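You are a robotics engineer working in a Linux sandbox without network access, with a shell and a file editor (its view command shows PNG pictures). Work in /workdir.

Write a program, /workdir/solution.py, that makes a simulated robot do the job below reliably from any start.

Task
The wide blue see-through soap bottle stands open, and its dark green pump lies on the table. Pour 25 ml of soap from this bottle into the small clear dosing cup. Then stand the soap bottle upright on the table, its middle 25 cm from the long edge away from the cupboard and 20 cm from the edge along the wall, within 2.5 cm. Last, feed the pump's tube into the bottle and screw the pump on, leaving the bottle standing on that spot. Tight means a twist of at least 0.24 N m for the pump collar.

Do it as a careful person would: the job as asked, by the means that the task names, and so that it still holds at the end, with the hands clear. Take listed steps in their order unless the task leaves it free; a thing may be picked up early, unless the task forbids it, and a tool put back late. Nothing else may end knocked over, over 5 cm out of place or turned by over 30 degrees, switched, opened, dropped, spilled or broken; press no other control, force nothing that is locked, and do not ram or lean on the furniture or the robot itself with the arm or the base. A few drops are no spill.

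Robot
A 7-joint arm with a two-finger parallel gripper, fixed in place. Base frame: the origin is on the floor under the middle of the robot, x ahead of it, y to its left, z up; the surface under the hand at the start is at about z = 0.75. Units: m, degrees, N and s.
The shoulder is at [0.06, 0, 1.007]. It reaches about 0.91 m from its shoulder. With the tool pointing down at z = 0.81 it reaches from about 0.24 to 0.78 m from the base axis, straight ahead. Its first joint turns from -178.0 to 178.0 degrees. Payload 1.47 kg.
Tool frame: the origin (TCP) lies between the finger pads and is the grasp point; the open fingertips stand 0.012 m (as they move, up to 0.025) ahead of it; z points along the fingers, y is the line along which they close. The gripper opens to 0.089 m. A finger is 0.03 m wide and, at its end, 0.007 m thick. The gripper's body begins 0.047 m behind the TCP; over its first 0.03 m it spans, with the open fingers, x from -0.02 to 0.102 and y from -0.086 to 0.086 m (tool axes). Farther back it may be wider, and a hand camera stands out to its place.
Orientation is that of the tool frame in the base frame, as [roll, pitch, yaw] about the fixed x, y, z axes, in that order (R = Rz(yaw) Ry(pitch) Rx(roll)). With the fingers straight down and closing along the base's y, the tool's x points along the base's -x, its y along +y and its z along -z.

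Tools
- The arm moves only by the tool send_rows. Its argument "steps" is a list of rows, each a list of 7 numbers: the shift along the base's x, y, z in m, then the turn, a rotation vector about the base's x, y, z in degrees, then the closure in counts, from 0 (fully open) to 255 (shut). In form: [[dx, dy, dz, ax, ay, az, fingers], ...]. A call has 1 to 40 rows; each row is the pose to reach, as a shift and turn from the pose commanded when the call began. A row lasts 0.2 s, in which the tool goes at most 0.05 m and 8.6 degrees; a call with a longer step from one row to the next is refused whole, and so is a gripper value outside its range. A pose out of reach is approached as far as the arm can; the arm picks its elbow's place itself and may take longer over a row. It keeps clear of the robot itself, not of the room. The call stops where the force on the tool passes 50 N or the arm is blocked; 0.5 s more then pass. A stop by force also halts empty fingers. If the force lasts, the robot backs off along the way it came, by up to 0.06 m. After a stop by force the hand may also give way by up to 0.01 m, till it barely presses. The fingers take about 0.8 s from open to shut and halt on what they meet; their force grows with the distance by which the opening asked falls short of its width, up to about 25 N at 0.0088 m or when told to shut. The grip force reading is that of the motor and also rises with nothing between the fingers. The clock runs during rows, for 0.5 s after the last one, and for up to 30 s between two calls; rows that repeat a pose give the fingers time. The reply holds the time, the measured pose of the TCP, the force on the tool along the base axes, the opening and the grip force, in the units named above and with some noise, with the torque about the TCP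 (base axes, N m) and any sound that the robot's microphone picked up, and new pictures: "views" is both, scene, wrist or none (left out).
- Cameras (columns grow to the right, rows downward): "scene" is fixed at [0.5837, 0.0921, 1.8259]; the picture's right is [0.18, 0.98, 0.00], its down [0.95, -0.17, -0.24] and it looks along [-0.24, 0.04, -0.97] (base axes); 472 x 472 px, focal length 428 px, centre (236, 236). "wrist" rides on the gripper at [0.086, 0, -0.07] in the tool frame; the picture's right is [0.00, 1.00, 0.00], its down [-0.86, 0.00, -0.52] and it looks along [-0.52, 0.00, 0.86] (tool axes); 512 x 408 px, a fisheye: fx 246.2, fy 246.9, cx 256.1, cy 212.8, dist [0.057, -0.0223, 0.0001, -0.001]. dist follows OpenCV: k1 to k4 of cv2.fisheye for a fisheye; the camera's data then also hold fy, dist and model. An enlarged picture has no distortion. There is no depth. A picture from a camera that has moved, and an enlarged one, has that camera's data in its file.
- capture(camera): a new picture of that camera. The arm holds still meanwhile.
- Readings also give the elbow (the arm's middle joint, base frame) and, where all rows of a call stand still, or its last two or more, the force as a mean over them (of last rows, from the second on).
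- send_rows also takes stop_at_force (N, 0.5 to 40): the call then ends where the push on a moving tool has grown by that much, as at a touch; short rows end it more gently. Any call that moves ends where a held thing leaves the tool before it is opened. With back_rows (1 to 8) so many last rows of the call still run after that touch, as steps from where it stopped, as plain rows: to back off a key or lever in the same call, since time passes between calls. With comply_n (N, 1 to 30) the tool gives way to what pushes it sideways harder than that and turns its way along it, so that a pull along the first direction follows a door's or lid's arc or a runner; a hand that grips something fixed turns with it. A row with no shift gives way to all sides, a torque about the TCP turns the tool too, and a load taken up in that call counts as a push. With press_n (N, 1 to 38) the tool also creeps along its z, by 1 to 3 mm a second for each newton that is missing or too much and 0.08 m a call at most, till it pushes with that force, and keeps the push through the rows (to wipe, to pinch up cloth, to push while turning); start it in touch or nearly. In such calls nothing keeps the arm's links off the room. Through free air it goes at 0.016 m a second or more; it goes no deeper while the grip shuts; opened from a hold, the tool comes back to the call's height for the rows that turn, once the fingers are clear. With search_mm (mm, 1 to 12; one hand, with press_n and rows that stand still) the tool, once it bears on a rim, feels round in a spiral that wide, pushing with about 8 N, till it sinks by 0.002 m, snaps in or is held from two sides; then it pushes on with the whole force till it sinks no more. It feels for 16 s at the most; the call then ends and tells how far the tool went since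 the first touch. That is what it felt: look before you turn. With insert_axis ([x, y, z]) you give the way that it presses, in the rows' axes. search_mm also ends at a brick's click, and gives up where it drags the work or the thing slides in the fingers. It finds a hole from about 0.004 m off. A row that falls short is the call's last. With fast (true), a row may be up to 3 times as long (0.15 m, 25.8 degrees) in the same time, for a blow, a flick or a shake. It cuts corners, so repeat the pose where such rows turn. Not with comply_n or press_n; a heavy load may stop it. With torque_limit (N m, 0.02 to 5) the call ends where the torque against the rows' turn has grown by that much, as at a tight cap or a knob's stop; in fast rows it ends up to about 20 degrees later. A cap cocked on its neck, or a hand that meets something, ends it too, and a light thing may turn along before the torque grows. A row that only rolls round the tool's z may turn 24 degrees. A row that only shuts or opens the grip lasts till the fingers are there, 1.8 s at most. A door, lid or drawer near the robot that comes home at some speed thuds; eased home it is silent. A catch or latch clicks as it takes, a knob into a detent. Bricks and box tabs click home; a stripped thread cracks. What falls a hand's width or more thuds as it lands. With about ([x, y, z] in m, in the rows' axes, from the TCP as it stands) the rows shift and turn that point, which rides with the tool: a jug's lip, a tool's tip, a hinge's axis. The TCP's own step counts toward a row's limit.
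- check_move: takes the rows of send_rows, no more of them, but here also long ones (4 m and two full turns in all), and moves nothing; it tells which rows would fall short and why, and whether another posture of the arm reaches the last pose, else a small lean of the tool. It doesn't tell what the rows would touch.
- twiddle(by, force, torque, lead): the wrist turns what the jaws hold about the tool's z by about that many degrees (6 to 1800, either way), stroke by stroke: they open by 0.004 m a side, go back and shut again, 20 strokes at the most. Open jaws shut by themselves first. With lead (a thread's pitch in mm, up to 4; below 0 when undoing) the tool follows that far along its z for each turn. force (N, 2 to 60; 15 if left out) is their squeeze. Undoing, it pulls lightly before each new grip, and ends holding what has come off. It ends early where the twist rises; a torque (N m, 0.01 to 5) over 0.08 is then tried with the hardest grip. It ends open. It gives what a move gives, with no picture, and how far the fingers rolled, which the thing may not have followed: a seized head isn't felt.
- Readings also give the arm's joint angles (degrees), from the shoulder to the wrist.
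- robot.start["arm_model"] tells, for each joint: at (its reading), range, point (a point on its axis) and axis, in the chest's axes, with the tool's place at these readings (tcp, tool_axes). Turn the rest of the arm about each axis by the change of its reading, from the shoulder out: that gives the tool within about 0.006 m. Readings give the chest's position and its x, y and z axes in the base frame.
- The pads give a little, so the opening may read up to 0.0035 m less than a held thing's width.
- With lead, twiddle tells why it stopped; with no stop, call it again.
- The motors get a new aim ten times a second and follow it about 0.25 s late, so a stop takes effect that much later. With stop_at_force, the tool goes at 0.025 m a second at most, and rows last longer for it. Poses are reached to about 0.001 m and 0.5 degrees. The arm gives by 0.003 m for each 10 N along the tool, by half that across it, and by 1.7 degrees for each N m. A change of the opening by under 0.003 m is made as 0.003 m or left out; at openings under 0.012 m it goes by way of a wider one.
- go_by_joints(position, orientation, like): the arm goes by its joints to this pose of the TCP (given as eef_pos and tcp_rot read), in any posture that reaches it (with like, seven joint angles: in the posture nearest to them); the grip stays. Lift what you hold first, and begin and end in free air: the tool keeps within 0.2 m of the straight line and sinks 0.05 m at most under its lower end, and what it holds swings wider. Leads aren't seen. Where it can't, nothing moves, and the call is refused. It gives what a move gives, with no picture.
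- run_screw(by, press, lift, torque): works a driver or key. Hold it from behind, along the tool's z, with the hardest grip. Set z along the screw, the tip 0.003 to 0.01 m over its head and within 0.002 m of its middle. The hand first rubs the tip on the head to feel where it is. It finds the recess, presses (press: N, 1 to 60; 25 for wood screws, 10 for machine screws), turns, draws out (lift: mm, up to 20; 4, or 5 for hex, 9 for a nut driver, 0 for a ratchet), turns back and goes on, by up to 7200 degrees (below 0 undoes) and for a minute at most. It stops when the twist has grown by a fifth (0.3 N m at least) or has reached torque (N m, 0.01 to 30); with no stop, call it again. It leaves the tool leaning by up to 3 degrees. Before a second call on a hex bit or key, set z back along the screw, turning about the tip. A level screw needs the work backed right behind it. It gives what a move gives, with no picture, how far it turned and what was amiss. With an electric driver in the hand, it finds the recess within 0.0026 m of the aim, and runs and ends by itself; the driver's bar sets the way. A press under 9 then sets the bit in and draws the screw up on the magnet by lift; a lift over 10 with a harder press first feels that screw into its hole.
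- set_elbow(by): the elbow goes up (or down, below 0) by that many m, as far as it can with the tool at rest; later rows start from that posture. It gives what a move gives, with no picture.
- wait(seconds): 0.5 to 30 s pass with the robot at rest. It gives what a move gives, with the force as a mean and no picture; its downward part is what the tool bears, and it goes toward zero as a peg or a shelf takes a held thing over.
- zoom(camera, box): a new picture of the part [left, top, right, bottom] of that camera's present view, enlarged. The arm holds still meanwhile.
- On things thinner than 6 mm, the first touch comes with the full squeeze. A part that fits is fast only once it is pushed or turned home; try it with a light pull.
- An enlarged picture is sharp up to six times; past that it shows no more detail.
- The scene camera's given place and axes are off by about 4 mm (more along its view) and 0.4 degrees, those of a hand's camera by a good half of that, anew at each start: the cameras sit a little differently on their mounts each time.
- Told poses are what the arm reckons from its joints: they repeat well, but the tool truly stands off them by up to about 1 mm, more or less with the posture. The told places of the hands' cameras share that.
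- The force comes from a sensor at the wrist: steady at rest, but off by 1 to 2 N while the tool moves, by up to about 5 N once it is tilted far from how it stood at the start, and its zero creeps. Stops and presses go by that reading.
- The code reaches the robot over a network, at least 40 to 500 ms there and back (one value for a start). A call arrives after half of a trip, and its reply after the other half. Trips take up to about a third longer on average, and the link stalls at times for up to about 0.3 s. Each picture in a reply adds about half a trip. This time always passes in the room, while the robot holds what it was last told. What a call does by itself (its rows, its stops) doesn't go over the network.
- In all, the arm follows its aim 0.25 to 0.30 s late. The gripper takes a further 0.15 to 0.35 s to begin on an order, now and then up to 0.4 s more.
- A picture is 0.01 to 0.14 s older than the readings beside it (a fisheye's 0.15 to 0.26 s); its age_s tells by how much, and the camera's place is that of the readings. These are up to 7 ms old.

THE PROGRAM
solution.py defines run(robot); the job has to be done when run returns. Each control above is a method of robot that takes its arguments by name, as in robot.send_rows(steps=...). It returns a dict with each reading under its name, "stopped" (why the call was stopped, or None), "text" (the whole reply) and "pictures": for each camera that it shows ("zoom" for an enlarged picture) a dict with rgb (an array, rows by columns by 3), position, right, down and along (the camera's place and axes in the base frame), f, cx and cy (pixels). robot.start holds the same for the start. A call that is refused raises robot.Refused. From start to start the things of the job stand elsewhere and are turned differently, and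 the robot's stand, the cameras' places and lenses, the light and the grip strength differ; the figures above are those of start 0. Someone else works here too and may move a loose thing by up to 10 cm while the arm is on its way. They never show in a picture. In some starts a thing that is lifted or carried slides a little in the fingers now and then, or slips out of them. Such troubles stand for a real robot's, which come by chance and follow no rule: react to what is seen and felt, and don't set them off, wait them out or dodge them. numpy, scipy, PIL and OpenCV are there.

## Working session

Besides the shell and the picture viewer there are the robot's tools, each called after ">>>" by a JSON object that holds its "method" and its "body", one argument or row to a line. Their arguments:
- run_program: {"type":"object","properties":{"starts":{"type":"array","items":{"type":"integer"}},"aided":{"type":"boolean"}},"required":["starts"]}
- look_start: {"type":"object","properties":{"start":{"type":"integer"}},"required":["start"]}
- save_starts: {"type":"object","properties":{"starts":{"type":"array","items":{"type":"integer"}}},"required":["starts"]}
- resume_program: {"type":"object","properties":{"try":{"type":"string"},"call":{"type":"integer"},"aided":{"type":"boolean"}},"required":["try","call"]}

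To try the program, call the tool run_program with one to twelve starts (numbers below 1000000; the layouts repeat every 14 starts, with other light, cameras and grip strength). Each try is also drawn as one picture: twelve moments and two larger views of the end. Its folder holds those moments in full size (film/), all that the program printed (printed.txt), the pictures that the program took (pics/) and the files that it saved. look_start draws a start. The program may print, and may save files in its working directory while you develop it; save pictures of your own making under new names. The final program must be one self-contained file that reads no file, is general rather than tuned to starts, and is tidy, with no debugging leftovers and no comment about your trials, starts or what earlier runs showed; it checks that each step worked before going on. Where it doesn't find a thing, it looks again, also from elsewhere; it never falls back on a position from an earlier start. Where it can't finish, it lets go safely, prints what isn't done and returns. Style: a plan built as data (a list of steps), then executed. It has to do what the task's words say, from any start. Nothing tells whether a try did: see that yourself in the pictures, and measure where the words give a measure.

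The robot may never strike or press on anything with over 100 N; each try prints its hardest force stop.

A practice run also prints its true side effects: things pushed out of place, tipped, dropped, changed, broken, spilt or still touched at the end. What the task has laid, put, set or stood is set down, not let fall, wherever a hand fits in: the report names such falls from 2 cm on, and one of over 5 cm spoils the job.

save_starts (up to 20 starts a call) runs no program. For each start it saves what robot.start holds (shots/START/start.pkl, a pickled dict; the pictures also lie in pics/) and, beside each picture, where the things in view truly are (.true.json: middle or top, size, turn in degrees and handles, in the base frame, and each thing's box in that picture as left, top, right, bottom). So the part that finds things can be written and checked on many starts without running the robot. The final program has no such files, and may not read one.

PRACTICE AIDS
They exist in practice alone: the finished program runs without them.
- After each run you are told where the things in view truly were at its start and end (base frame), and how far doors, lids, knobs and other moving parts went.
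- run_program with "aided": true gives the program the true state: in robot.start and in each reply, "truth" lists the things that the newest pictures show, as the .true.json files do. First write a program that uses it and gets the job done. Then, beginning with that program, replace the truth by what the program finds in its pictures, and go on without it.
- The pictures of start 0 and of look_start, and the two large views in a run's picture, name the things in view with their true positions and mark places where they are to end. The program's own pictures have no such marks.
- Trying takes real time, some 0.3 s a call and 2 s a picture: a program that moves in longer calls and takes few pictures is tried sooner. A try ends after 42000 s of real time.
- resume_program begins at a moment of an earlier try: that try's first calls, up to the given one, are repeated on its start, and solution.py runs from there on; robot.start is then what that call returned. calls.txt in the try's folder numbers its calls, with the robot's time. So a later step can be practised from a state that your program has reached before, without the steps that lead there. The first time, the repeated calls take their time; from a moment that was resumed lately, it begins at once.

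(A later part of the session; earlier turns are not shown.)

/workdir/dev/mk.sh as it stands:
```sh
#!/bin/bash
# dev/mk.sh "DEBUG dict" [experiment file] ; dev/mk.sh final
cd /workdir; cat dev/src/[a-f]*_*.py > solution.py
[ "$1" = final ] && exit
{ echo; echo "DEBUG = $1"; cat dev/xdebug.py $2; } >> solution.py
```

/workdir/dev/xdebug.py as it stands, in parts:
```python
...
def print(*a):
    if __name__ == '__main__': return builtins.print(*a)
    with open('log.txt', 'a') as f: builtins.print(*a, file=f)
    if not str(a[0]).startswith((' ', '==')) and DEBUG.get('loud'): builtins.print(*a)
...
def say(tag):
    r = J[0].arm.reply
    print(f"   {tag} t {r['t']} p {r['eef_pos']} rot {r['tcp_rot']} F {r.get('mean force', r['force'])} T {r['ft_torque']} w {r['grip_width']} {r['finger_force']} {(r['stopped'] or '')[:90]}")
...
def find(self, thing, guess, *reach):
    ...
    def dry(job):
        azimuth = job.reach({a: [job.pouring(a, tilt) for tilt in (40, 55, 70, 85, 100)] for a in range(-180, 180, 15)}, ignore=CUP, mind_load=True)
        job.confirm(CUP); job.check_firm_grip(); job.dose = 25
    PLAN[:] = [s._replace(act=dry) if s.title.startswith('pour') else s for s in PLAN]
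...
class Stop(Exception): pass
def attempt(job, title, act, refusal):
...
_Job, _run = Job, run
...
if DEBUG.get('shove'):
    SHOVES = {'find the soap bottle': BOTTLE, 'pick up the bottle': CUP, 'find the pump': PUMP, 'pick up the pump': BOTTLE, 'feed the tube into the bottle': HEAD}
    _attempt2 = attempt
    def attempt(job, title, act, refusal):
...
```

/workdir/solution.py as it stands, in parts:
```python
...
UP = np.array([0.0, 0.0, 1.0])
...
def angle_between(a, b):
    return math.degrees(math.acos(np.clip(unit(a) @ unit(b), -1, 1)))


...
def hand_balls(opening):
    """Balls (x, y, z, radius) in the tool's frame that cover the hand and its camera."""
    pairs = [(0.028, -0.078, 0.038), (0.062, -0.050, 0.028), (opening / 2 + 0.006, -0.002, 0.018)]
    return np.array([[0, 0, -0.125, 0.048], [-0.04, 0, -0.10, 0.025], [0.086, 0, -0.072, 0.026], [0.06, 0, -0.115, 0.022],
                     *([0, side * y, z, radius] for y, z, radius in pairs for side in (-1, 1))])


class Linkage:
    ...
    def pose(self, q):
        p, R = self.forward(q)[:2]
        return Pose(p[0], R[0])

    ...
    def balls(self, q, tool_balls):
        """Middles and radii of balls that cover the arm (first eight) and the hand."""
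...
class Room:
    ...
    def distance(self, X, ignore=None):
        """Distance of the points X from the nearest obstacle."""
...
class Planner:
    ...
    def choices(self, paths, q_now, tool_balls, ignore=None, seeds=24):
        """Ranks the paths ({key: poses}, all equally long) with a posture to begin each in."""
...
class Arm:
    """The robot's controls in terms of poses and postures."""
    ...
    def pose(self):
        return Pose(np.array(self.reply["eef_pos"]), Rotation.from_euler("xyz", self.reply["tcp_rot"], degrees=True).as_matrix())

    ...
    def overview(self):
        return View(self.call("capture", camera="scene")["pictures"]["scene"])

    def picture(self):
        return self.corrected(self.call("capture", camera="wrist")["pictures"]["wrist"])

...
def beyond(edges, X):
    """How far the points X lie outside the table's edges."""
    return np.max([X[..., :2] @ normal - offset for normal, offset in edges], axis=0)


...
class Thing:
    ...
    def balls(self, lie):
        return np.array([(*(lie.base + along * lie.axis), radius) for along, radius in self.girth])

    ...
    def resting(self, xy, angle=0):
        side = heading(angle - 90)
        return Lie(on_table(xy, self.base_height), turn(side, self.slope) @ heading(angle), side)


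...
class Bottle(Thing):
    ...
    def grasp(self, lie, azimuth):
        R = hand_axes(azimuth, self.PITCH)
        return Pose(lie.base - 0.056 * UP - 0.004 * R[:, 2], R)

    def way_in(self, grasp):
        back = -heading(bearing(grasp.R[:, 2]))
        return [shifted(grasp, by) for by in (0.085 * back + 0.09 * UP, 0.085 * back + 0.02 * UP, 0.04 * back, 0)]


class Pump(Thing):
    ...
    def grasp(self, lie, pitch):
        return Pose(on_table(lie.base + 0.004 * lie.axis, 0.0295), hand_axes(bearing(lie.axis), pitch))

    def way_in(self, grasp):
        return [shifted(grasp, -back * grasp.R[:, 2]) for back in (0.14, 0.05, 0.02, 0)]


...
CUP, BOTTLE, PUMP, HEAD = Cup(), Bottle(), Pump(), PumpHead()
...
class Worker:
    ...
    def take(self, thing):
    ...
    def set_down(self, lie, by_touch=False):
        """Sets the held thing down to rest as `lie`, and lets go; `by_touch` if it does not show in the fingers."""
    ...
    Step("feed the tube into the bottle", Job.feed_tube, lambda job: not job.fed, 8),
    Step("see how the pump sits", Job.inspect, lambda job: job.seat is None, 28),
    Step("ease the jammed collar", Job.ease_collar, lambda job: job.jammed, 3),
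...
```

```bash
cd /workdir && sed -i 's/job.check_firm_grip(); job.dose = 25$/job.check_firm_grip(); job.dose = job.dose_at_most = 25/' dev/xdebug.py && cat > dev/x21.py <<'EOF'

def experiment(job):
    """Lays the pump where it will be hemmed in once the bottle is on its spot, then does the job."""
    DEBUG['stop'] = None
    for title, act in (('find the pump', lambda j: j.find(PUMP)), ('x take', lambda j: j.take(PUMP))):
        if not attempt(job, title, act, job.arm.robot.Refused): attempt(job, title, act, job.arm.robot.Refused)
    home = job.first_places[PUMP]; rnd = np.random.default_rng(int(job.arm.reply['t'] * 10))
    real = job.places[BOTTLE]; goal = BOTTLE.resting(job.spot)
    def can(lie): return bool(job.arm.planner.choices({p: PUMP.way_in(PUMP.grasp(lie, p)) for p in PUMP.grasps}, job.arm.q, hand_balls(0.05), PUMP, 10))
    def can_bottle(lie): return bool(job.arm.planner.choices({p: BOTTLE.way_in(BOTTLE.grasp(lie, p)) for p in BOTTLE.grasps}, job.arm.q, hand_balls(BOTTLE.opening), BOTTLE, 6))
    for n in range(400):
        c = job.spot + rnd.normal(0, 0.06, 2); a = rnd.uniform(-180, 180)
        lie = PUMP.resting(c, a); b = PUMP.balls(lie); b[:, 2] = 0.80
        job.room.things[BOTTLE] = np.vstack([BOTTLE.balls(goal), BOTTLE.balls(real)])
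        if not ((job.room.distance(b[:, :3]) > [0.02, 0.02, 0.012, 0.012, 0.012, 0.012]).all() and beyond(job.edges, lie.base) < -0.04 and beyond(job.edges, lie.base + 0.12 * lie.axis) < -0.02): continue
        job.room.things[BOTTLE] = BOTTLE.balls(goal)
        if can(lie): continue
        job.room.things[BOTTLE] = BOTTLE.balls(real)
        if can(lie): break
    else:
        print('NO LIE'); return
    print('LIE', (lie.base[:2] - job.spot).round(3), round(a), n)
    attempt(job, 'x lay', lambda j: j.set_down(lie), job.arm.robot.Refused)
    del job.first_places[PUMP]
    _d = _Job.drag_pump
    def drag(self):
        before = self.places[PUMP]; _d(self); print('DRAG', ((self.places[PUMP].base - before.base) * 1000).round(), 'pitch', round(angle_between(self.arm.pose.R[:, 2], -UP)), 'along', ((self.arm.pose.p - self.places[PUMP].base) @ before.axis).round(3)); self.arm.picture(); self.arm.overview()
    _Job.drag_pump = drag
    _s = Arm.shut
    def shut(self): _s(self); say('shut')
    Arm.shut = shut
    DEBUG['stop'] = 'see how the pump sits'
    try: _run(job.arm.robot)
    except Stop: print('FED')
EOF
dev/mk.sh "dict(dry=1, stop='pick up the bottle', loud=1)" dev/x21.py && python -c "import ast;ast.parse(open('solution.py').read())"
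```

```text
(no output)
```

>>> {"method": "run_program", "body": {
  "starts": [0,2,3,6],
  "aided": true
}}

```text
start 0: the program crashed; ended at 118 s after 61 calls; force stops 0; side effects: soap bottle/cap is still touched; picture: runs/087_start0/film.png
truly, at the start (base frame, m): soap pump bottle middle [0.389, 0.142, 0.817], turned 77.0 degrees; dosing cup middle [0.328, -0.102, 0.774], turned 143.0 degrees; table top top [0.7, 0.025, 0.75], turned 0.0 degrees; white spray button middle [0.556, 0.496, 0.859], slid to -0.0 (shut 0.0, open 0.005); spray top middle [0.556, 0.496, 0.803], turned -25.0 degrees
truly, at the end (base frame, m): soap pump bottle middle [0.389, 0.142, 0.817], turned 77.0 degrees; dosing cup middle [0.328, -0.102, 0.774], turned 143.0 degrees; pump swivel middle [0.653, 0.221, 0.833], turned to 0.0 degrees (shut 0.0, open 360.0); pump collar middle [0.654, 0.288, 0.841], turned 0.0 degrees; soap pump middle [0.657, 0.201, 0.83], slid to -0.0 (shut 0.0, open 0.011); spray top middle [0.617, 0.486, 0.811], turned 20.0 degrees; blue spray button middle [0.617, 0.486, 0.874], slid to -0.0 (shut 0.0, open 0.005); tall spray bottle middle [0.617, 0.486, 0.803], turned 20.0 degrees; spray hood middle [0.556, 0.496, 0.856], turned -25.0 degrees; white spray button middle [0.556, 0.496, 0.859], slid to -0.0 (shut 0.0, open 0.005); spray top middle [0.556, 0.496, 0.803], turned -25.0 degrees; slim spray bottle middle [0.556, 0.496, 0.795], turned -25.0 degrees; jar lid middle [0.59, -0.15, 0.779], turned 0.0 degrees; sponge middle [0.72, -0.15, 0.766]
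truly, parts that move: white spray button slides from 0 (shut) to 5 (open) mm: -0 at the start, -0 to -0 on the way, -0 at the end; blue spray button slides from 0 (shut) to 5 (open) mm: -0 at the start, -0 to -0 on the way, -0 at the end; soap pump slides from 0 (shut) to 11 (open) mm: -0 at the start, -0 to -0 on the way, -0 at the end; kitchen scale tare button slides from 0 (shut) to 2 (open) mm: -0 at the start, -0 to -0 on the way, -0 at the end; pump swivel turns from 0 (shut) to 360 (open) degrees: -0 at the start, -0 to -0 on the way, 0 at the end
LIE [ 0.053 -0.075] -153 0
x lay: the arm finds no free way there
Traceback (most recent call last):
  File "solution.py", line 1596, in run
    _run(robot)
    ~~~~^^^^^^^
  File "solution.py", line 1481, in run
    if not attempt(job, step.title, step.act, robot.Refused):
           ~~~~~~~^^^^^^^^^^^^^^^^^^^^^^^^^^^^^^^^^^^^^^^^^^
  File "solution.py", line 1568, in attempt
    if title == DEBUG.get('stop'): raise Stop
                                   ^^^^^^^^^^
<run_path>.Stop

During handling of the above exception, another exception occurred:

Traceback (most recent call last):
  File "solution.py", line 1600, in run
    if 'experiment' in globals(): experiment(job)
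                                  ~~~~~~~~~~^^^^^
  File "solution.py", line 1688, in experiment
    try: _run(job.arm.robot)
         ~~~~^^^^^^^^^^^^^^^
  File "solution.py", line 1481, in run
    if not attempt(job, step.title, step.act, robot.Refused):
           ~~~~~~~^^^^^^^^^^^^^^^^^^^^^^^^^^^^^^^^^^^^^^^^^^
  File "solution.py", line 1570, in attempt
    ok = _attempt(job, title, act, refusal)
  File "solution.py", line 1454, in attempt
    act(job)
    ~~~^^^^^
  File "solution.py", line 1127, in take_bottle
    self.free_hand()
    ~~~~~~~~~~~~~~^^
  File "solution.py", line 1095, in free_hand
    self.set_down(BOTTLE.resting(self.spot) if done_with else self.first_places[self.held], by_touch)
                                                              ~~~~~~~~~~~~~~~~~^^^^^^^^^^^
KeyError: <<run_path>.Pump object at 0x7fd3968556a0>

start 2: the program ran to its end; ended at 245 s after 138 calls; force stops 0; side effects: none; picture: runs/087_start2/film.png
truly, at the start (base frame, m): soap pump bottle middle [0.521, 0.189, 0.817], turned -136.0 degrees; dosing cup middle [0.529, 0.003, 0.774], turned 134.0 degrees; table top top [0.75, 0.025, 0.75], turned 0.0 degrees; jar lid middle [0.64, -0.15, 0.779], turned 0.0 degrees; travel jar middle [0.64, -0.15, 0.766], turned 0.0 degrees; soap pump middle [0.706, 0.201, 0.76], slid to -0.0 (shut 0.0, open 0.011); pump swivel middle [0.703, 0.222, 0.763], turned to -0.0 degrees (shut 0.0, open 360.0); pump collar middle [0.704, 0.289, 0.771], turned 0.0 degrees; bottle cap middle [0.65, -0.28, 0.831], turned -85.0 degrees
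truly, at the end (base frame, m): soap pump bottle middle [0.529, 0.449, 0.817], turned -120.0 degrees; dosing cup middle [0.529, 0.003, 0.774], turned 134.0 degrees; table top top [0.75, 0.025, 0.75], turned 0.0 degrees; soap pump middle [0.525, 0.45, 0.917], slid to -0.0 (shut 0.0, open 0.011); pump swivel middle [0.529, 0.449, 0.897], turned to 0.1 degrees (shut 0.0, open 360.0); pump collar middle [0.529, 0.449, 0.829], turned 153.0 degrees; white spray button middle [0.623, 0.496, 0.859], slid to -0.0 (shut 0.0, open 0.005); spray hood middle [0.623, 0.496, 0.856], turned -25.0 degrees; spray top middle [0.623, 0.496, 0.803], turned -25.0 degrees; blue spray button middle [0.685, 0.486, 0.874], slid to -0.0 (shut 0.0, open 0.005); spray top middle [0.685, 0.486, 0.811], turned 20.0 degrees; slim spray bottle middle [0.623, 0.496, 0.795], turned -25.0 degrees; tall spray bottle middle [0.685, 0.486, 0.803], turned 20.0 degrees
truly, parts that move: soap pump slides from 0 (shut) to 11 (open) mm: -0 at the start, -0 to -0 on the way, -0 at the end; pump swivel turns from 0 (shut) to 360 (open) degrees: -0 at the start, -0 to 0.1 on the way, 0.1 at the end; white spray button slides from 0 (shut) to 5 (open) mm: -0 at the start, -0 to -0 on the way, -0 at the end; blue spray button slides from 0 (shut) to 5 (open) mm: -0 at the start, -0 to -0 on the way, -0 at the end
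LIE [-0.085  0.004] 78 11
there is no room for the hand at the pump's collar
DRAG [-80.  -0.  -0.] pitch 25 along 0.12
FED

start 3: the program ran to its end; ended at 244 s after 153 calls; force stops 0; side effects: none; picture: runs/087_start3/film.png
truly, at the start (base frame, m): soap pump bottle middle [0.397, 0.227, 0.817], turned -99.0 degrees; dosing cup middle [0.481, 0.243, 0.774], turned -113.0 degrees; table top top [0.75, -0.025, 0.75], turned 0.0 degrees; jar lid middle [0.64, -0.2, 0.779], turned 0.0 degrees
truly, at the end (base frame, m): soap pump bottle middle [0.529, 0.401, 0.817], turned -85.0 degrees; dosing cup middle [0.481, 0.243, 0.774], turned -113.0 degrees; table top top [0.75, -0.025, 0.75], turned 0.0 degrees; soap pump middle [0.525, 0.402, 0.917], slid to -0.0 (shut 0.0, open 0.011); pump swivel middle [0.529, 0.401, 0.897], turned to 0.6 degrees (shut 0.0, open 360.0); pump collar middle [0.529, 0.401, 0.829], turned 167.0 degrees; white spray button middle [0.854, 0.446, 0.859], slid to -0.0 (shut 0.0, open 0.005); spray hood middle [0.854, 0.446, 0.856], turned -25.0 degrees; spray top middle [0.854, 0.446, 0.803], turned -25.0 degrees; slim spray bottle middle [0.854, 0.446, 0.795], turned -25.0 degrees; blue spray button middle [0.916, 0.436, 0.874], slid to -0.0 (shut 0.0, open 0.005); spray top middle [0.916, 0.436, 0.811], turned 20.0 degrees
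truly, parts that move: white spray button slides from 0 (shut) to 5 (open) mm: -0 at the start, -0 to -0 on the way, -0 at the end; blue spray button slides from 0 (shut) to 5 (open) mm: -0 at the start, -0 to -0 on the way, -0 at the end; soap pump slides from 0 (shut) to 11 (open) mm: -0 at the start, -0 to -0 on the way, -0 at the end; pump swivel turns from 0 (shut) to 360 (open) degrees: -0 at the start, -0 to 0.6 on the way, 0.6 at the end
LIE [-0.071  0.022] 111 0
stand the bottle on its spot: the arm finds no free way there
there is no room for the hand at the pump's collar
DRAG [-80.  -0.  -3.] pitch 25 along 0.091
FED

start 6: the program ran to its end; ended at 255 s after 151 calls; force stops 0; side effects: none; picture: runs/087_start6/film.png
truly, at the start (base frame, m): soap pump bottle middle [0.41, 0.057, 0.817], turned 158.0 degrees; dosing cup middle [0.506, 0.082, 0.774], turned 87.0 degrees; table top top [0.75, -0.025, 0.75], turned 0.0 degrees
truly, at the end (base frame, m): soap pump bottle middle [0.53, 0.402, 0.817], turned -113.0 degrees; dosing cup middle [0.506, 0.082, 0.774], turned 87.0 degrees; table top top [0.75, -0.025, 0.75], turned 0.0 degrees; soap pump middle [0.531, 0.406, 0.917], slid to -0.0 (shut 0.0, open 0.011); pump swivel middle [0.53, 0.402, 0.897], turned to 0.7 degrees (shut 0.0, open 360.0); pump collar middle [0.53, 0.402, 0.829], turned 78.0 degrees; white spray button middle [0.749, 0.277, 0.859], slid to -0.0 (shut 0.0, open 0.005); spray hood middle [0.749, 0.277, 0.856], turned -25.0 degrees; spray top middle [0.749, 0.277, 0.803], turned -25.0 degrees; slim spray bottle middle [0.749, 0.277, 0.795], turned -25.0 degrees; blue spray button middle [0.811, 0.267, 0.874], slid to -0.0 (shut 0.0, open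 0.005); spray top middle [0.811, 0.267, 0.811], turned 20.0 degrees; tall spray bottle middle [0.811, 0.267, 0.803], turned 20.0 degrees
truly, parts that move: white spray button slides from 0 (shut) to 5 (open) mm: -0 at the start, -0 to -0 on the way, -0 at the end; blue spray button slides from 0 (shut) to 5 (open) mm: -0 at the start, -0 to -0 on the way, -0 at the end; soap pump slides from 0 (shut) to 11 (open) mm: -0 at the start, -0 to -0 on the way, -0 at the end; pump swivel turns from 0 (shut) to 360 (open) degrees: -0 at the start, -0 to 0.7 on the way, 0.7 at the end
LIE [ 0.058 -0.049] 35 4
there is no room for the hand at the pump's collar
DRAG [ -31. -115.   -0.] pitch 25 along 0.12
FED
```

```bash
cd /workdir && for s in 2 3 6; do echo "--- $s"; grep -n -A14 "no room for" runs/087_start$s/log.txt | cut -c1-210; done; ls runs/087_start2/pics | tail -30
```

```text
--- 2
44:there is no room for the hand at the pump's collar
45-   shut t 172.8 p [0.4695, 0.5684, 0.782] rot [179.7, 24.7, -102.6] F [-0.01, 1.13, 0.04] T [-0.16, -0.03, 0.02] w 0.004 25.5 
46-DRAG [-80.  -0.  -0.] pitch 25 along 0.12
47-== pick up the pump t 181.6
48-      fit pump s 0.48 moved [15.  -5.2  5. ] err [-1.4 -0.4  5. ] side 2 ax [0.1  0.99 0.12] 1.2s
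49-      fit pump s 0.80 moved [ 1.6  2.1 -1.6] err [0.2 1.7 3.4] side -1 ax [0.07 0.99 0.12] 1.2s
50-      fit pump s 0.71 moved [-0.1  0.9 -3.2] err [0.1 2.6 0.2] side -5 ax [0.07 0.99 0.12] 1.3s
51-   shut t 201.3 p [0.3801, 0.4524, 0.7798] rot [179.9, -45.1, 85.8] F [0.01, 1.76, -0.49] T [-0.14, 0.0, 0.0] w 0.0271 27.4 
52-      fit pump s 0.83 moved [ 0.2 -0.   0.6] err [0.9 2.4 0.7] grip [-13.3   0.4   9.3] th 51.5 y -0.2 [-0.   1.   0.1] 1.1s
53-      fit pump s 0.83 moved [ 0.  -0.  -0.1] err [1.  2.4 0.5] grip [-13.5   0.4   9.4] th 51.4 y -0.3 [0. 1. 0.] 1.0s
54-== feed the tube into the bottle t 203.6
55-      fit pump s 0.83 moved [ 0.9 -0.2 -0.6] err [ 0.4 -0.2 -3.3] grip [-13.   -0.5   9.8] th 51.2 y -0.2 [ 0.1  1.  -0.1] 1.1s
56-      fit pump s 0.83 moved [-0.  -0.2 -0. ] err [ 0.4 -0.4 -3.3] grip [-12.9  -0.6   9.7] th 51.1 y -0.2 [ 0.  1. -0.] 1.2s
57-      fit soap bottle s 0.57 moved [-0.9 -0.6  0.2] err [-0.2  0.5 -0. ] 1.0s
58-      fit soap bottle s 0.57 moved [ 0. -0.  0.] err [-0.2  0.4  0. ] 0.7s
--- 3
46:there is no room for the hand at the pump's collar
47-   shut t 177.5 p [0.4261, 0.5056, 0.7819] rot [-179.8, -25.0, 111.4] F [-0.3, -0.53, 0.1] T [0.06, -0.06, -0.02] w 0.004 25.8 
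48-DRAG [-80.  -0.  -3.] pitch 25 along 0.091
49-== pick up the pump t 186.0
50-      fit pump s 0.79 moved [1.4 0.7 0.9] err [-0.2  1.8  0.9] side 26 ax [-0.38  0.91  0.13] 1.2s
51-      fit pump s 0.84 moved [0.2 0.6 0.7] err [-0.   2.4  1.6] side 24 ax [-0.39  0.91  0.12] 1.2s
52-      fit pump s 0.84 moved [-0.   0.1 -0.7] err [-0.   2.6  0.9] side 23 ax [-0.39  0.92  0.11] 1.2s
53-   shut t 199.7 p [0.3792, 0.4261, 0.7798] rot [-179.8, -44.9, 112.8] F [-0.46, -0.75, 0.05] T [0.08, -0.07, -0.07] w 0.0272 27.8 
54-      fit pump s 0.89 moved [0.4 1.5 0.4] err [0.5 2.7 0.7] grip [-12.9   1.2   9.1] th 51.3 y 0.3 [-0.  1.  0.] 1.1s
55-      fit pump s 0.89 moved [0. 0. 0.] err [0.5 2.7 0.8] grip [-12.9   1.2   9.1] th 51.3 y 0.3 [ 0.  1. -0.] 1.0s
56-== feed the tube into the bottle t 201.9
57-      fit pump s 0.83 moved [ 1.5  0.4 -0.9] err [-0.2  0.  -2.6] grip [-12.5  -0.3  10. ] th 51.2 y 0.3 [ 0.1  1.  -0.1] 1.1s
58-      fit pump s 0.83 moved [-0.  -0.1 -0.1] err [-0.2 -0.  -2.7] grip [-12.4  -0.3   9.9] th 51.4 y 0.3 [ 0.  1. -0.] 1.0s
59-      fit soap bottle s 0.54 moved [-0.9  1.6 -0.1] err [ 0.5  0.9 -0.7] 0.8s
60-      fit soap bottle s 0.54 moved [ 0.  -0.7  0. ] err [0.5 0.2 0. ] 0.6s
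--- 6
44:there is no room for the hand at the pump's collar
45-   shut t 186.5 p [0.6842, 0.4169, 0.7822] rot [-179.9, -25.1, 34.6] F [-0.19, -0.05, -0.41] T [-0.01, -0.05, -0.01] w 0.0041 25.7 
46-DRAG [ -31. -115.   -0.] pitch 25 along 0.12
47-== pick up the pump t 196.8
48-      fit pump s 0.72 moved [  9.  -10.2  -0.2] err [-1.5  1.8 -0.2] side -44 ax [0.73 0.67 0.13] 1.2s
49-      fit pump s 0.82 moved [ 1.3 -1.2  1. ] err [-0.2  0.5  0.8] side -45 ax [0.73 0.67 0.12] 1.2s
50-      fit pump s 0.74 moved [ 0.3  0.4 -1.4] err [ 0.1  0.9 -0.6] side -44 ax [0.73 0.67 0.13] 1.4s
51-   shut t 212.9 p [0.568, 0.2276, 0.7801] rot [179.8, -44.9, 42.8] F [-0.33, -0.16, -0.21] T [0.06, -0.05, 0.04] w 0.0272 27.8 
52-      fit pump s 0.85 moved [-1.2  1.2  0.5] err [-0.3  1.8  0.1] grip [-14.5  -1.    9.8] th 51.6 y -0.5 [ 0.  1. -0.] 1.0s
53-      fit pump s 0.85 moved [-0.  -0.   0.1] err [-0.3  1.8  0.2] grip [-14.5  -1.    9.7] th 51.6 y -0.5 [-0.  1.  0.] 1.0s
54-== feed the tube into the bottle t 215.2
55-      fit pump s 0.85 moved [-0.3  1.3  0.3] err [-0.6  0.5 -3.7] grip [-14.4   0.2   9.3] th 51.3 y -0.4 [ 0.   1.  -0.1] 1.1s
56-      fit pump s 0.85 moved [-0.2 -0.  -0. ] err [-0.8  0.5 -3.7] grip [-14.3   0.2   9.2] th 51.3 y -0.4 [-0.  1. -0.] 1.1s
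57-      fit soap bottle s 0.44 moved [-0.8  0.7  0.5] err [-2.2 -0.1 -0.4] 0.9s
58-      fit soap bottle s 0.44 moved [-0.3  0.   0. ] err [-2.5 -0.1  0. ] 0.7s
108_zoom.json
108_zoom.png
117_zoom.json
117_zoom.png
129_wrist.json
129_wrist.png
130_scene.json
130_scene.png
137_zoom.json
137_zoom.png
139_zoom.json
139_zoom.png
143_zoom.json
143_zoom.png
146_zoom.json
146_zoom.png
151_zoom.json
151_zoom.png
152_zoom.json
152_zoom.png
154_zoom.json
154_zoom.png
155_zoom.json
155_zoom.png
158_zoom.json
158_zoom.png
160_zoom.json
160_zoom.png
163_zoom.json
163_zoom.png
```

View /workdir/runs/087_start2/film.png

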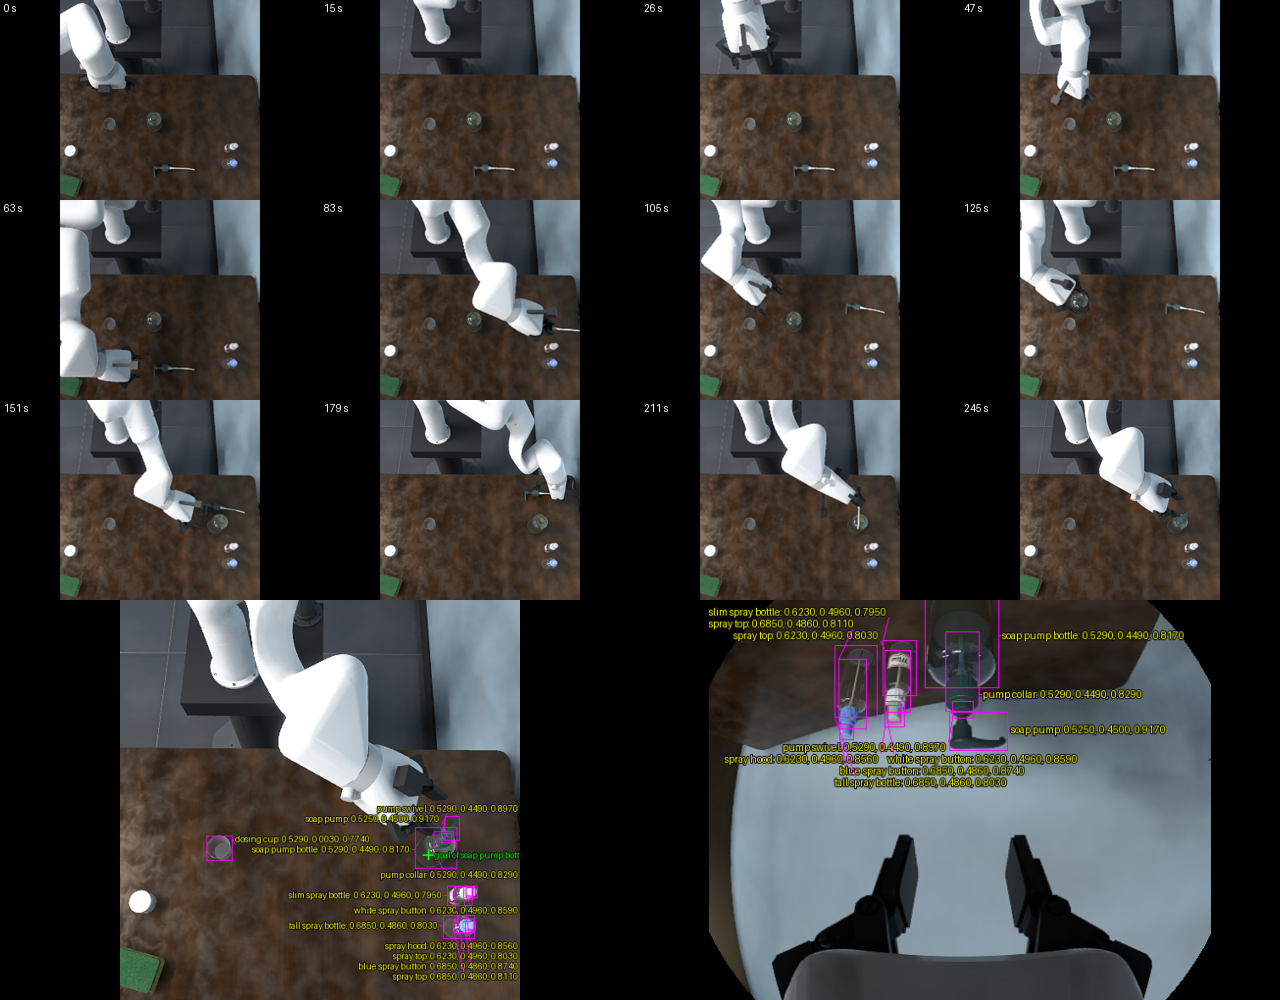

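```bash
cd /workdir && grep -l "pick up the pump: the arm finds" runs/0[6-8]*_start*/printed.txt; python - <<'EOF'
import re
p='dev/x21.py'; s=open(p).read()
s=s.replace("""        if can(lie): break
    else:
        print('NO LIE'); return
    print('LIE', (lie.base[:2] - job.spot).round(3), round(a), n)
    attempt(job, 'x lay', lambda j: j.set_down(lie), job.arm.robot.Refused)
    del job.first_places[PUMP]
""","""        if not can(lie): continue
        attempt(job, 'x lay', lambda j: j.set_down(lie), job.arm.robot.Refused)
        if job.held is None: break
    else:
        job.room.things[BOTTLE] = BOTTLE.balls(real); print('NO LIE'); return
    print('LIE', (lie.base[:2] - job.spot).round(3), round(a), n)
    del job.first_places[PUMP]
""")
s=s.replace("c = job.spot + rnd.normal(0, 0.06, 2); a = rnd.uniform(-180, 180)", "c = job.spot + rnd.normal(0, 0.07, 2); a = rnd.uniform(-180, 180)")
open(p,'w').write(s)
EOF
dev/mk.sh "dict(dry=1, stop='pick up the bottle', loud=1)" dev/x21.py && python -c "import ast;ast.parse(open('solution.py').read())"
```

```text
runs/086_start157/printed.txt
```

>>> {"method": "run_program", "body": {
  "starts": [0,1,4,8,10,11,12,13],
  "aided": true
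}}

```text
start 0: the program ran to its end; ended at 280 s after 140 calls; force stops 0; side effects: none; picture: runs/088_start0/film.png
truly, at the start (base frame, m): soap pump bottle middle [0.389, 0.142, 0.817], turned 77.0 degrees; dosing cup middle [0.328, -0.102, 0.774], turned 143.0 degrees; table top top [0.7, 0.025, 0.75], turned 0.0 degrees; white spray button middle [0.556, 0.496, 0.859], slid to -0.0 (shut 0.0, open 0.005); spray top middle [0.556, 0.496, 0.803], turned -25.0 degrees
truly, at the end (base frame, m): soap pump bottle middle [0.481, 0.449, 0.817], turned 150.0 degrees; dosing cup middle [0.328, -0.102, 0.774], turned 143.0 degrees; table top top [0.7, 0.025, 0.75], turned 0.0 degrees; white spray button middle [0.556, 0.496, 0.859], slid to -0.0 (shut 0.0, open 0.005); spray hood middle [0.556, 0.496, 0.856], turned -25.0 degrees; spray top middle [0.556, 0.496, 0.803], turned -25.0 degrees; soap pump middle [0.449, 0.501, 0.76], slid to -0.0 (shut 0.0, open 0.011); pump swivel middle [0.466, 0.513, 0.763], turned to 1.6 degrees (shut 0.0, open 360.0); slim spray bottle middle [0.556, 0.496, 0.795], turned -25.0 degrees; pump collar middle [0.528, 0.54, 0.771], turned -65.0 degrees; blue spray button middle [0.617, 0.486, 0.874], slid to -0.0 (shut 0.0, open 0.005); spray top middle [0.617, 0.486, 0.811], turned 20.0 degrees; tall spray bottle middle [0.617, 0.486, 0.803], turned 20.0 degrees
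truly, parts that move: white spray button slides from 0 (shut) to 5 (open) mm: -0 at the start, -0 to -0 on the way, -0 at the end; blue spray button slides from 0 (shut) to 5 (open) mm: -0 at the start, -0 to -0 on the way, -0 at the end; soap pump slides from 0 (shut) to 11 (open) mm: -0 at the start, -0 to -0 on the way, -0 at the end; kitchen scale tare button slides from 0 (shut) to 2 (open) mm: -0 at the start, -0 to -0 on the way, -0 at the end; pump swivel turns from 0 (shut) to 360 (open) degrees: -0 at the start, -0 to 1.6 on the way, 1.6 at the end
LIE [-0.011  0.067] 23 15
there is no room for the hand at the pump's collar
pick up the pump: the arm finds no free way there
there is no room for the hand at the pump's collar
pick up the pump: the arm finds no free way there
there is no room for the hand at the pump's collar
pick up the pump: the arm finds no free way there
there is no room for the hand at the pump's collar
pick up the pump: the arm finds no free way there
there is no room for the hand at the pump's collar
pick up the pump: the arm finds no free way there
there is no room for the hand at the pump's collar
pick up the pump: the arm finds no free way there
there is no room for the hand at the pump's collar
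pick up the pump: the arm finds no free way there
there is no room for the hand at the pump's collar
pick up the pump: the arm finds no free way there
there is no room for the hand at the pump's collar
pick up the pump: the arm finds no free way there
there is no room for the hand at the pump's collar
pick up the pump: the arm finds no free way there
Could not pick up the pump. Not done: feeding the tube in; screwing the pump on tight

start 1: the program ran to its end; ended at 231 s after 135 calls; force stops 0; side effects: none; picture: runs/088_start1/film.png
truly, at the start (base frame, m): soap pump bottle middle [0.567, -0.013, 0.817], turned 37.0 degrees; dosing cup middle [0.381, 0.006, 0.774], turned 122.0 degrees; table top top [0.7, -0.075, 0.75], turned 0.0 degrees; bottle cap middle [0.6, -0.38, 0.831], turned -85.0 degrees; jar lid middle [0.59, -0.25, 0.779], turned 0.0 degrees; travel jar middle [0.59, -0.25, 0.766], turned 0.0 degrees; medium travel bottle middle [0.6, -0.38, 0.793], turned -85.0 degrees; bottle cap middle [0.69, -0.385, 0.831], turned -95.0 degrees; sponge middle [0.72, -0.25, 0.766]; medium travel bottle middle [0.69, -0.385, 0.793], turned -95.0 degrees
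truly, at the end (base frame, m): soap pump bottle middle [0.482, 0.351, 0.817], turned 37.0 degrees; dosing cup middle [0.381, 0.006, 0.774], turned 122.0 degrees; table top top [0.7, -0.075, 0.75], turned 0.0 degrees; soap pump middle [0.478, 0.35, 0.917], slid to -0.0 (shut 0.0, open 0.011); pump swivel middle [0.482, 0.351, 0.897], turned to 0.3 degrees (shut 0.0, open 360.0); pump collar middle [0.482, 0.351, 0.829], turned -163.0 degrees; white spray button middle [0.699, 0.25, 0.859], slid to -0.0 (shut 0.0, open 0.005); spray hood middle [0.699, 0.25, 0.856], turned -25.0 degrees; spray top middle [0.699, 0.25, 0.803], turned -25.0 degrees; blue spray button middle [0.761, 0.24, 0.874], slid to -0.0 (shut 0.0, open 0.005); slim spray bottle middle [0.699, 0.25, 0.795], turned -25.0 degrees; spray top middle [0.761, 0.24, 0.811], turned 20.0 degrees; tall spray bottle middle [0.761, 0.24, 0.803], turned 20.0 degrees
truly, parts that move: white spray button slides from 0 (shut) to 5 (open) mm: -0 at the start, -0 to -0 on the way, -0 at the end; soap pump slides from 0 (shut) to 11 (open) mm: -0 at the start, -0 to -0 on the way, -0 at the end; blue spray button slides from 0 (shut) to 5 (open) mm: -0 at the start, -0 to -0 on the way, -0 at the end; pump swivel turns from 0 (shut) to 360 (open) degrees: -0 at the start, -0 to 0.3 on the way, 0.3 at the end
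x lay: the arm finds no free way there
LIE [-0.043 -0.088] 147 8
there is no room for the hand at the pump's collar
DRAG [-21. -78.  -4.] pitch 25 along 0.121
FED

start 4: the program crashed; ended at 101 s after 50 calls; force stops 0; side effects: none; picture: runs/088_start4/film.png
truly, at the start (base frame, m): soap pump bottle middle [0.541, 0.112, 0.817], turned -10.0 degrees; dosing cup middle [0.416, -0.035, 0.774], turned -1.0 degrees; table top top [0.7, -0.075, 0.75], turned 0.0 degrees; jar lid middle [0.59, -0.25, 0.779], turned 0.0 degrees; travel jar middle [0.59, -0.25, 0.766], turned 0.0 degrees; bottle cap middle [0.6, -0.38, 0.831], turned -85.0 degrees; medium travel bottle middle [0.6, -0.38, 0.793], turned -85.0 degrees; bottle cap middle [0.69, -0.385, 0.831], turned -95.0 degrees; sponge middle [0.72, -0.25, 0.766]; soap pump middle [0.656, 0.101, 0.76], slid to -0.0 (shut 0.0, open 0.011); pump swivel middle [0.653, 0.122, 0.763], turned to -0.0 degrees (shut 0.0, open 360.0); medium travel bottle middle [0.69, -0.385, 0.793], turned -95.0 degrees
truly, at the end (base frame, m): soap pump bottle middle [0.541, 0.112, 0.817], turned -10.0 degrees; dosing cup middle [0.416, -0.035, 0.774], turned -1.0 degrees; table top top [0.7, -0.075, 0.75], turned 0.0 degrees; pump swivel middle [0.653, 0.122, 0.763], turned to -0.0 degrees (shut 0.0, open 360.0); soap pump middle [0.656, 0.101, 0.76], slid to -0.0 (shut 0.0, open 0.011); pump collar middle [0.654, 0.189, 0.771], turned 0.0 degrees; white spray button middle [0.699, 0.281, 0.859], slid to -0.0 (shut 0.0, open 0.005); spray hood middle [0.699, 0.281, 0.856], turned -25.0 degrees; blue spray button middle [0.761, 0.271, 0.874], slid to -0.0 (shut 0.0, open 0.005); spray top middle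 [0.699, 0.281, 0.803], turned -25.0 degrees; spray top middle [0.761, 0.271, 0.811], turned 20.0 degrees; slim spray bottle middle [0.699, 0.281, 0.795], turned -25.0 degrees; tall spray bottle middle [0.761, 0.271, 0.803], turned 20.0 degrees; jar lid middle [0.59, -0.25, 0.779], turned 0.0 degrees; sponge middle [0.72, -0.25, 0.766]
truly, parts that move: soap pump slides from 0 (shut) to 11 (open) mm: -0 at the start, -0 to -0 on the way, -0 at the end; pump swivel turns from 0 (shut) to 360 (open) degrees: -0 at the start, -0 to -0 on the way, -0 at the end; white spray button slides from 0 (shut) to 5 (open) mm: -0 at the start, -0 to -0 on the way, -0 at the end; blue spray button slides from 0 (shut) to 5 (open) mm: -0 at the start, -0 to -0 on the way, -0 at the end
x take: the arm finds no free way there
x take: the arm finds no free way there
Traceback (most recent call last):
  File "solution.py", line 1596, in run
    _run(robot)
    ~~~~^^^^^^^
  File "solution.py", line 1481, in run
    if not attempt(job, step.title, step.act, robot.Refused):
           ~~~~~~~^^^^^^^^^^^^^^^^^^^^^^^^^^^^^^^^^^^^^^^^^^
  File "solution.py", line 1568, in attempt
    if title == DEBUG.get('stop'): raise Stop
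                                   ^^^^^^^^^^
<run_path>.Stop

During handling of the above exception, another exception occurred:

Traceback (most recent call last):
  File "solution.py", line 1600, in run
    if 'experiment' in globals(): experiment(job)
                                  ~~~~~~~~~~^^^^^
  File "solution.py", line 1662, in experiment
    home = job.first_places[PUMP]; rnd = np.random.default_rng(int(job.arm.reply['t'] * 10))
           ~~~~~~~~~~~~~~~~^^^^^^
KeyError: <<run_path>.Pump object at 0x7fb1fad5d550>

start 8: the program ran to its end; ended at 259 s after 127 calls; force stops 0; side effects: none; picture: runs/088_start8/film.png
truly, at the start (base frame, m): soap pump bottle middle [0.31, 0.141, 0.817], turned -148.0 degrees; dosing cup middle [0.268, 0.007, 0.774], turned -152.0 degrees; table top top [0.7, -0.025, 0.75], turned 0.0 degrees; jar lid middle [0.59, -0.2, 0.779], turned 0.0 degrees; soap pump middle [0.656, 0.151, 0.76], slid to -0.0 (shut 0.0, open 0.011); pump collar middle [0.654, 0.239, 0.771], turned 0.0 degrees
truly, at the end (base frame, m): soap pump bottle middle [0.481, 0.399, 0.817], turned -178.0 degrees; dosing cup middle [0.268, 0.007, 0.774], turned -152.0 degrees; table top top [0.7, -0.025, 0.75], turned 0.0 degrees; soap pump middle [0.553, 0.403, 0.76], slid to -0.0 (shut 0.0, open 0.011); pump swivel middle [0.54, 0.419, 0.763], turned to 1.0 degrees (shut 0.0, open 360.0); pump collar middle [0.507, 0.478, 0.771], turned 30.0 degrees; white spray button middle [0.699, 0.482, 0.859], slid to -0.0 (shut 0.0, open 0.005); spray hood middle [0.699, 0.482, 0.856], turned -25.0 degrees; spray top middle [0.699, 0.482, 0.803], turned -25.0 degrees; slim spray bottle middle [0.699, 0.482, 0.795], turned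 -25.0 degrees; blue spray button middle [0.761, 0.472, 0.874], slid to -0.0 (shut 0.0, open 0.005); spray top middle [0.761, 0.472, 0.811], turned 20.0 degrees; tall spray bottle middle [0.761, 0.472, 0.803], turned 20.0 degrees
truly, parts that move: soap pump slides from 0 (shut) to 11 (open) mm: -0 at the start, -0 to -0 on the way, -0 at the end; white spray button slides from 0 (shut) to 5 (open) mm: -0 at the start, -0 to -0 on the way, -0 at the end; blue spray button slides from 0 (shut) to 5 (open) mm: -0 at the start, -0 to -0 on the way, -0 at the end; pump swivel turns from 0 (shut) to 360 (open) degrees: -0 at the start, -0 to 1 on the way, 1 at the end; kitchen scale tare button slides from 0 (shut) to 2 (open) mm: -0 at the start, -0 to -0 on the way, -0 at the end
LIE [0.056 0.024] 119 6
there is no room for the hand at the pump's collar
pick up the pump: the arm finds no free way there
there is no room for the hand at the pump's collar
pick up the pump: the arm finds no free way there
there is no room for the hand at the pump's collar
pick up the pump: the arm finds no free way there
there is no room for the hand at the pump's collar
pick up the pump: the arm finds no free way there
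there is no room for the hand at the pump's collar
pick up the pump: the arm finds no free way there
there is no room for the hand at the pump's collar
pick up the pump: the arm finds no free way there
there is no room for the hand at the pump's collar
pick up the pump: the arm finds no free way there
there is no room for the hand at the pump's collar
pick up the pump: the arm finds no free way there
there is no room for the hand at the pump's collar
pick up the pump: the arm finds no free way there
there is no room for the hand at the pump's collar
pick up the pump: the arm finds no free way there
Could not pick up the pump. Not done: feeding the tube in; screwing the pump on tight

start 10: the program ran to its end; ended at 268 s after 133 calls; force stops 0; side effects: none; picture: runs/088_start10/film.png
truly, at the start (base frame, m): soap pump bottle middle [0.319, 0.225, 0.817], turned 84.0 degrees; dosing cup middle [0.395, 0.117, 0.774], turned -160.0 degrees; table top top [0.7, -0.025, 0.75], turned 0.0 degrees; soap pump middle [0.656, 0.151, 0.76], slid to -0.0 (shut 0.0, open 0.011); pump swivel middle [0.653, 0.172, 0.763], turned to -0.0 degrees (shut 0.0, open 360.0); pump collar middle [0.654, 0.239, 0.771], turned 0.0 degrees
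truly, at the end (base frame, m): soap pump bottle middle [0.479, 0.402, 0.817], turned 129.0 degrees; table top top [0.7, -0.025, 0.75], turned 0.0 degrees; soap pump middle [0.475, 0.402, 0.917], slid to -0.0 (shut 0.0, open 0.011); pump swivel middle [0.479, 0.402, 0.897], turned to 0.1 degrees (shut 0.0, open 360.0); pump collar middle [0.479, 0.402, 0.829], turned -178.0 degrees; white spray button middle [0.782, 0.446, 0.859], slid to -0.0 (shut 0.0, open 0.005); spray hood middle [0.782, 0.446, 0.856], turned -25.0 degrees; spray top middle [0.782, 0.446, 0.803], turned -25.0 degrees; slim spray bottle middle [0.782, 0.446, 0.795], turned -25.0 degrees
truly, parts that move: soap pump slides from 0 (shut) to 11 (open) mm: -0 at the start, -0 to -0 on the way, -0 at the end; pump swivel turns from 0 (shut) to 360 (open) degrees: -0 at the start, -0 to 0.1 on the way, 0.1 at the end; white spray button slides from 0 (shut) to 5 (open) mm: -0 at the start, -0 to -0 on the way, -0 at the end; blue spray button slides from 0 (shut) to 5 (open) mm: -0 at the start, -0 to -0 on the way, -0 at the end
LIE [-0.015 -0.075] 142 3
there is no room for the hand at the pump's collar
DRAG [-41. -69.  -1.] pitch 25 along 0.12
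FED

start 11: the program ran to its end; ended at 310 s after 190 calls; force stops 0; side effects: none; picture: runs/088_start11/film.png
truly, at the start (base frame, m): soap pump bottle middle [0.471, 0.085, 0.817], turned 4.0 degrees; dosing cup middle [0.288, -0.186, 0.774], turned -100.0 degrees; table top top [0.7, -0.025, 0.75], turned 0.0 degrees
truly, at the end (base frame, m): soap pump bottle middle [0.479, 0.399, 0.817], turned 25.0 degrees; dosing cup middle [0.288, -0.186, 0.774], turned -100.0 degrees; table top top [0.7, -0.025, 0.75], turned 0.0 degrees; soap pump middle [0.48, 0.403, 0.917], slid to -0.0 (shut 0.0, open 0.011); pump swivel middle [0.479, 0.399, 0.897], turned to 1.5 degrees (shut 0.0, open 360.0); pump collar middle [0.479, 0.399, 0.829], turned 71.0 degrees; white spray button middle [0.699, 0.318, 0.859], slid to -0.0 (shut 0.0, open 0.005); spray hood middle [0.699, 0.318, 0.856], turned -25.0 degrees; spray top middle [0.699, 0.318, 0.803], turned -25.0 degrees; slim spray bottle middle [0.699, 0.318, 0.795], turned -25.0 degrees; blue spray button middle [0.761, 0.308, 0.874], slid to -0.0 (shut 0.0, open 0.005); spray top middle [0.761, 0.308, 0.811], turned 20.0 degrees; tall spray bottle middle [0.761, 0.308, 0.803], turned 20.0 degrees
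truly, parts that move: white spray button slides from 0 (shut) to 5 (open) mm: -0 at the start, -0 to -0 on the way, -0 at the end; blue spray button slides from 0 (shut) to 5 (open) mm: -0 at the start, -0 to -0 on the way, -0 at the end; soap pump slides from 0 (shut) to 11 (open) mm: -0 at the start, -0 to -0 on the way, -0 at the end; kitchen scale tare button slides from 0 (shut) to 2 (open) mm: -0 at the start, -0 to -0 on the way, -0 at the end; pump swivel turns from 0 (shut) to 360 (open) degrees: -0 at the start, -0 to 1.5 on the way, 1.5 at the end
x lay: the arm finds no free way there
x lay: the arm finds no free way there
LIE [ 0.087 -0.072] 31 6
there is no room for the hand at the pump's collar
DRAG [ -60. -104.    0.] pitch 25 along 0.061
pick up the pump: a move did not arrive: stopped in row 7: the held thing left the tool; the commanded pose is now the measured one
the pump slipped out of the fingers
pick up the pump: a move did not arrive: stopped in row 5: the held thing left the tool; the commanded pose is now the measured one
the pump slipped out of the fingers
FED

start 12: the program ran to its end; ended at 572 s after 293 calls; force stops 0; side effects: none; picture: runs/088_start12/film.png
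truly, at the start (base frame, m): soap pump bottle middle [0.393, 0.07, 0.817], turned 81.0 degrees; dosing cup middle [0.678, -0.079, 0.774], turned -80.0 degrees; table top top [0.7, -0.025, 0.75], turned 0.0 degrees; jar lid middle [0.59, -0.2, 0.779], turned 0.0 degrees; bottle cap middle [0.6, -0.33, 0.831], turned -85.0 degrees; travel jar middle [0.59, -0.2, 0.766], turned 0.0 degrees; medium travel bottle middle [0.6, -0.33, 0.793], turned -85.0 degrees; bottle cap middle [0.69, -0.335, 0.831], turned -95.0 degrees; medium travel bottle middle [0.69, -0.335, 0.793], turned -95.0 degrees; sponge middle [0.72, -0.2, 0.766]
truly, at the end (base frame, m): soap pump bottle middle [0.482, 0.402, 0.817], turned -30.0 degrees; dosing cup middle [0.678, -0.079, 0.774], turned -80.0 degrees; table top top [0.7, -0.025, 0.75], turned 0.0 degrees; white spray button middle [0.699, 0.343, 0.859], slid to -0.0 (shut 0.0, open 0.005); spray top middle [0.699, 0.343, 0.803], turned -25.0 degrees; slim spray bottle middle [0.699, 0.343, 0.795], turned -25.0 degrees; soap pump middle [0.628, 0.384, 0.76], slid to -0.0 (shut 0.0, open 0.011); pump swivel middle [0.615, 0.4, 0.763], turned to 2.7 degrees (shut 0.0, open 360.0); pump collar middle [0.583, 0.459, 0.771], turned 30.0 degrees; tall spray bottle middle [0.761, 0.333, 0.803], turned 20.0 degrees
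truly, parts that move: soap pump slides from 0 (shut) to 11 (open) mm: -0 at the start, -0 to -0 on the way, -0 at the end; pump swivel turns from 0 (shut) to 360 (open) degrees: -0 at the start, -0 to 2.7 on the way, 2.7 at the end; white spray button slides from 0 (shut) to 5 (open) mm: -0 at the start, -0 to -0 on the way, -0 at the end; blue spray button slides from 0 (shut) to 5 (open) mm: -0 at the start, -0 to -0 on the way, -0 at the end; kitchen scale tare button slides from 0 (shut) to 2 (open) mm: -0 at the start, -0 to -0 on the way, -0 at the end
x lay: the arm finds no free way there
LIE [ 0.079 -0.013] 109 11
there is no room for the hand at the pump's collar
DRAG [38. 10. -1.] pitch 0 along 0.121
Could not set down what has slid in the fingers. Not done: feeding the tube in; screwing the pump on tight

start 13: the program ran to its end; ended at 241 s after 124 calls; force stops 0; side effects: none; picture: runs/088_start13/film.png
truly, at the start (base frame, m): soap pump bottle middle [0.276, 0.19, 0.817], turned 125.0 degrees; dosing cup middle [0.519, 0.0, 0.774], turned 113.0 degrees; table top top [0.7, 0.025, 0.75], turned 0.0 degrees; soap pump middle [0.656, 0.201, 0.76], slid to -0.0 (shut 0.0, open 0.011); pump collar middle [0.654, 0.289, 0.771], turned 0.0 degrees
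truly, at the end (base frame, m): soap pump bottle middle [0.483, 0.45, 0.817], turned 96.0 degrees; dosing cup middle [0.519, 0.0, 0.774], turned 113.0 degrees; table top top [0.7, 0.025, 0.75], turned 0.0 degrees; soap pump middle [0.448, 0.494, 0.76], slid to -0.0 (shut 0.0, open 0.011); pump swivel middle [0.436, 0.511, 0.763], turned to 0.4 degrees (shut 0.0, open 360.0); white spray button middle [0.699, 0.367, 0.859], slid to -0.0 (shut 0.0, open 0.005); spray hood middle [0.699, 0.367, 0.856], turned -25.0 degrees; spray top middle [0.699, 0.367, 0.803], turned -25.0 degrees; pump collar middle [0.411, 0.573, 0.771], turned 24.0 degrees; slim spray bottle middle [0.699, 0.367, 0.795], turned -25.0 degrees; blue spray button middle [0.761, 0.357, 0.874], slid to -0.0 (shut 0.0, open 0.005); spray top middle [0.761, 0.357, 0.811], turned 20.0 degrees; tall spray bottle middle [0.761, 0.357, 0.803], turned 20.0 degrees
truly, parts that move: soap pump slides from 0 (shut) to 11 (open) mm: -0 at the start, -0 to -0 on the way, -0 at the end; white spray button slides from 0 (shut) to 5 (open) mm: -0 at the start, -0 to -0 on the way, -0 at the end; blue spray button slides from 0 (shut) to 5 (open) mm: -0 at the start, -0 to -0 on the way, -0 at the end; kitchen scale tare button slides from 0 (shut) to 2 (open) mm: -0 at the start, -0 to -0 on the way, -0 at the end; pump swivel turns from 0 (shut) to 360 (open) degrees: -0 at the start, -0 to 0.4 on the way, 0.4 at the end
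x lay: the arm finds no free way there
x lay: the arm finds no free way there
x lay: the arm finds no free way there
x lay: the arm finds no free way there
x lay: the arm finds no free way there
LIE [-0.048  0.067] 112 12
there is no room for the hand at the pump's collar
pick up the pump: the arm finds no free way there
there is no room for the hand at the pump's collar
pick up the pump: the arm finds no free way there
there is no room for the hand at the pump's collar
pick up the pump: the arm finds no free way there
there is no room for the hand at the pump's collar
pick up the pump: the arm finds no free way there
there is no room for the hand at the pump's collar
pick up the pump: the arm finds no free way there
there is no room for the hand at the pump's collar
pick up the pump: the arm finds no free way there
there is no room for the hand at the pump's collar
pick up the pump: the arm finds no free way there
there is no room for the hand at the pump's collar
pick up the pump: the arm finds no free way there
there is no room for the hand at the pump's collar
pick up the pump: the arm finds no free way there
there is no room for the hand at the pump's collar
pick up the pump: the arm finds no free way there
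Could not pick up the pump. Not done: feeding the tube in; screwing the pump on tight
```

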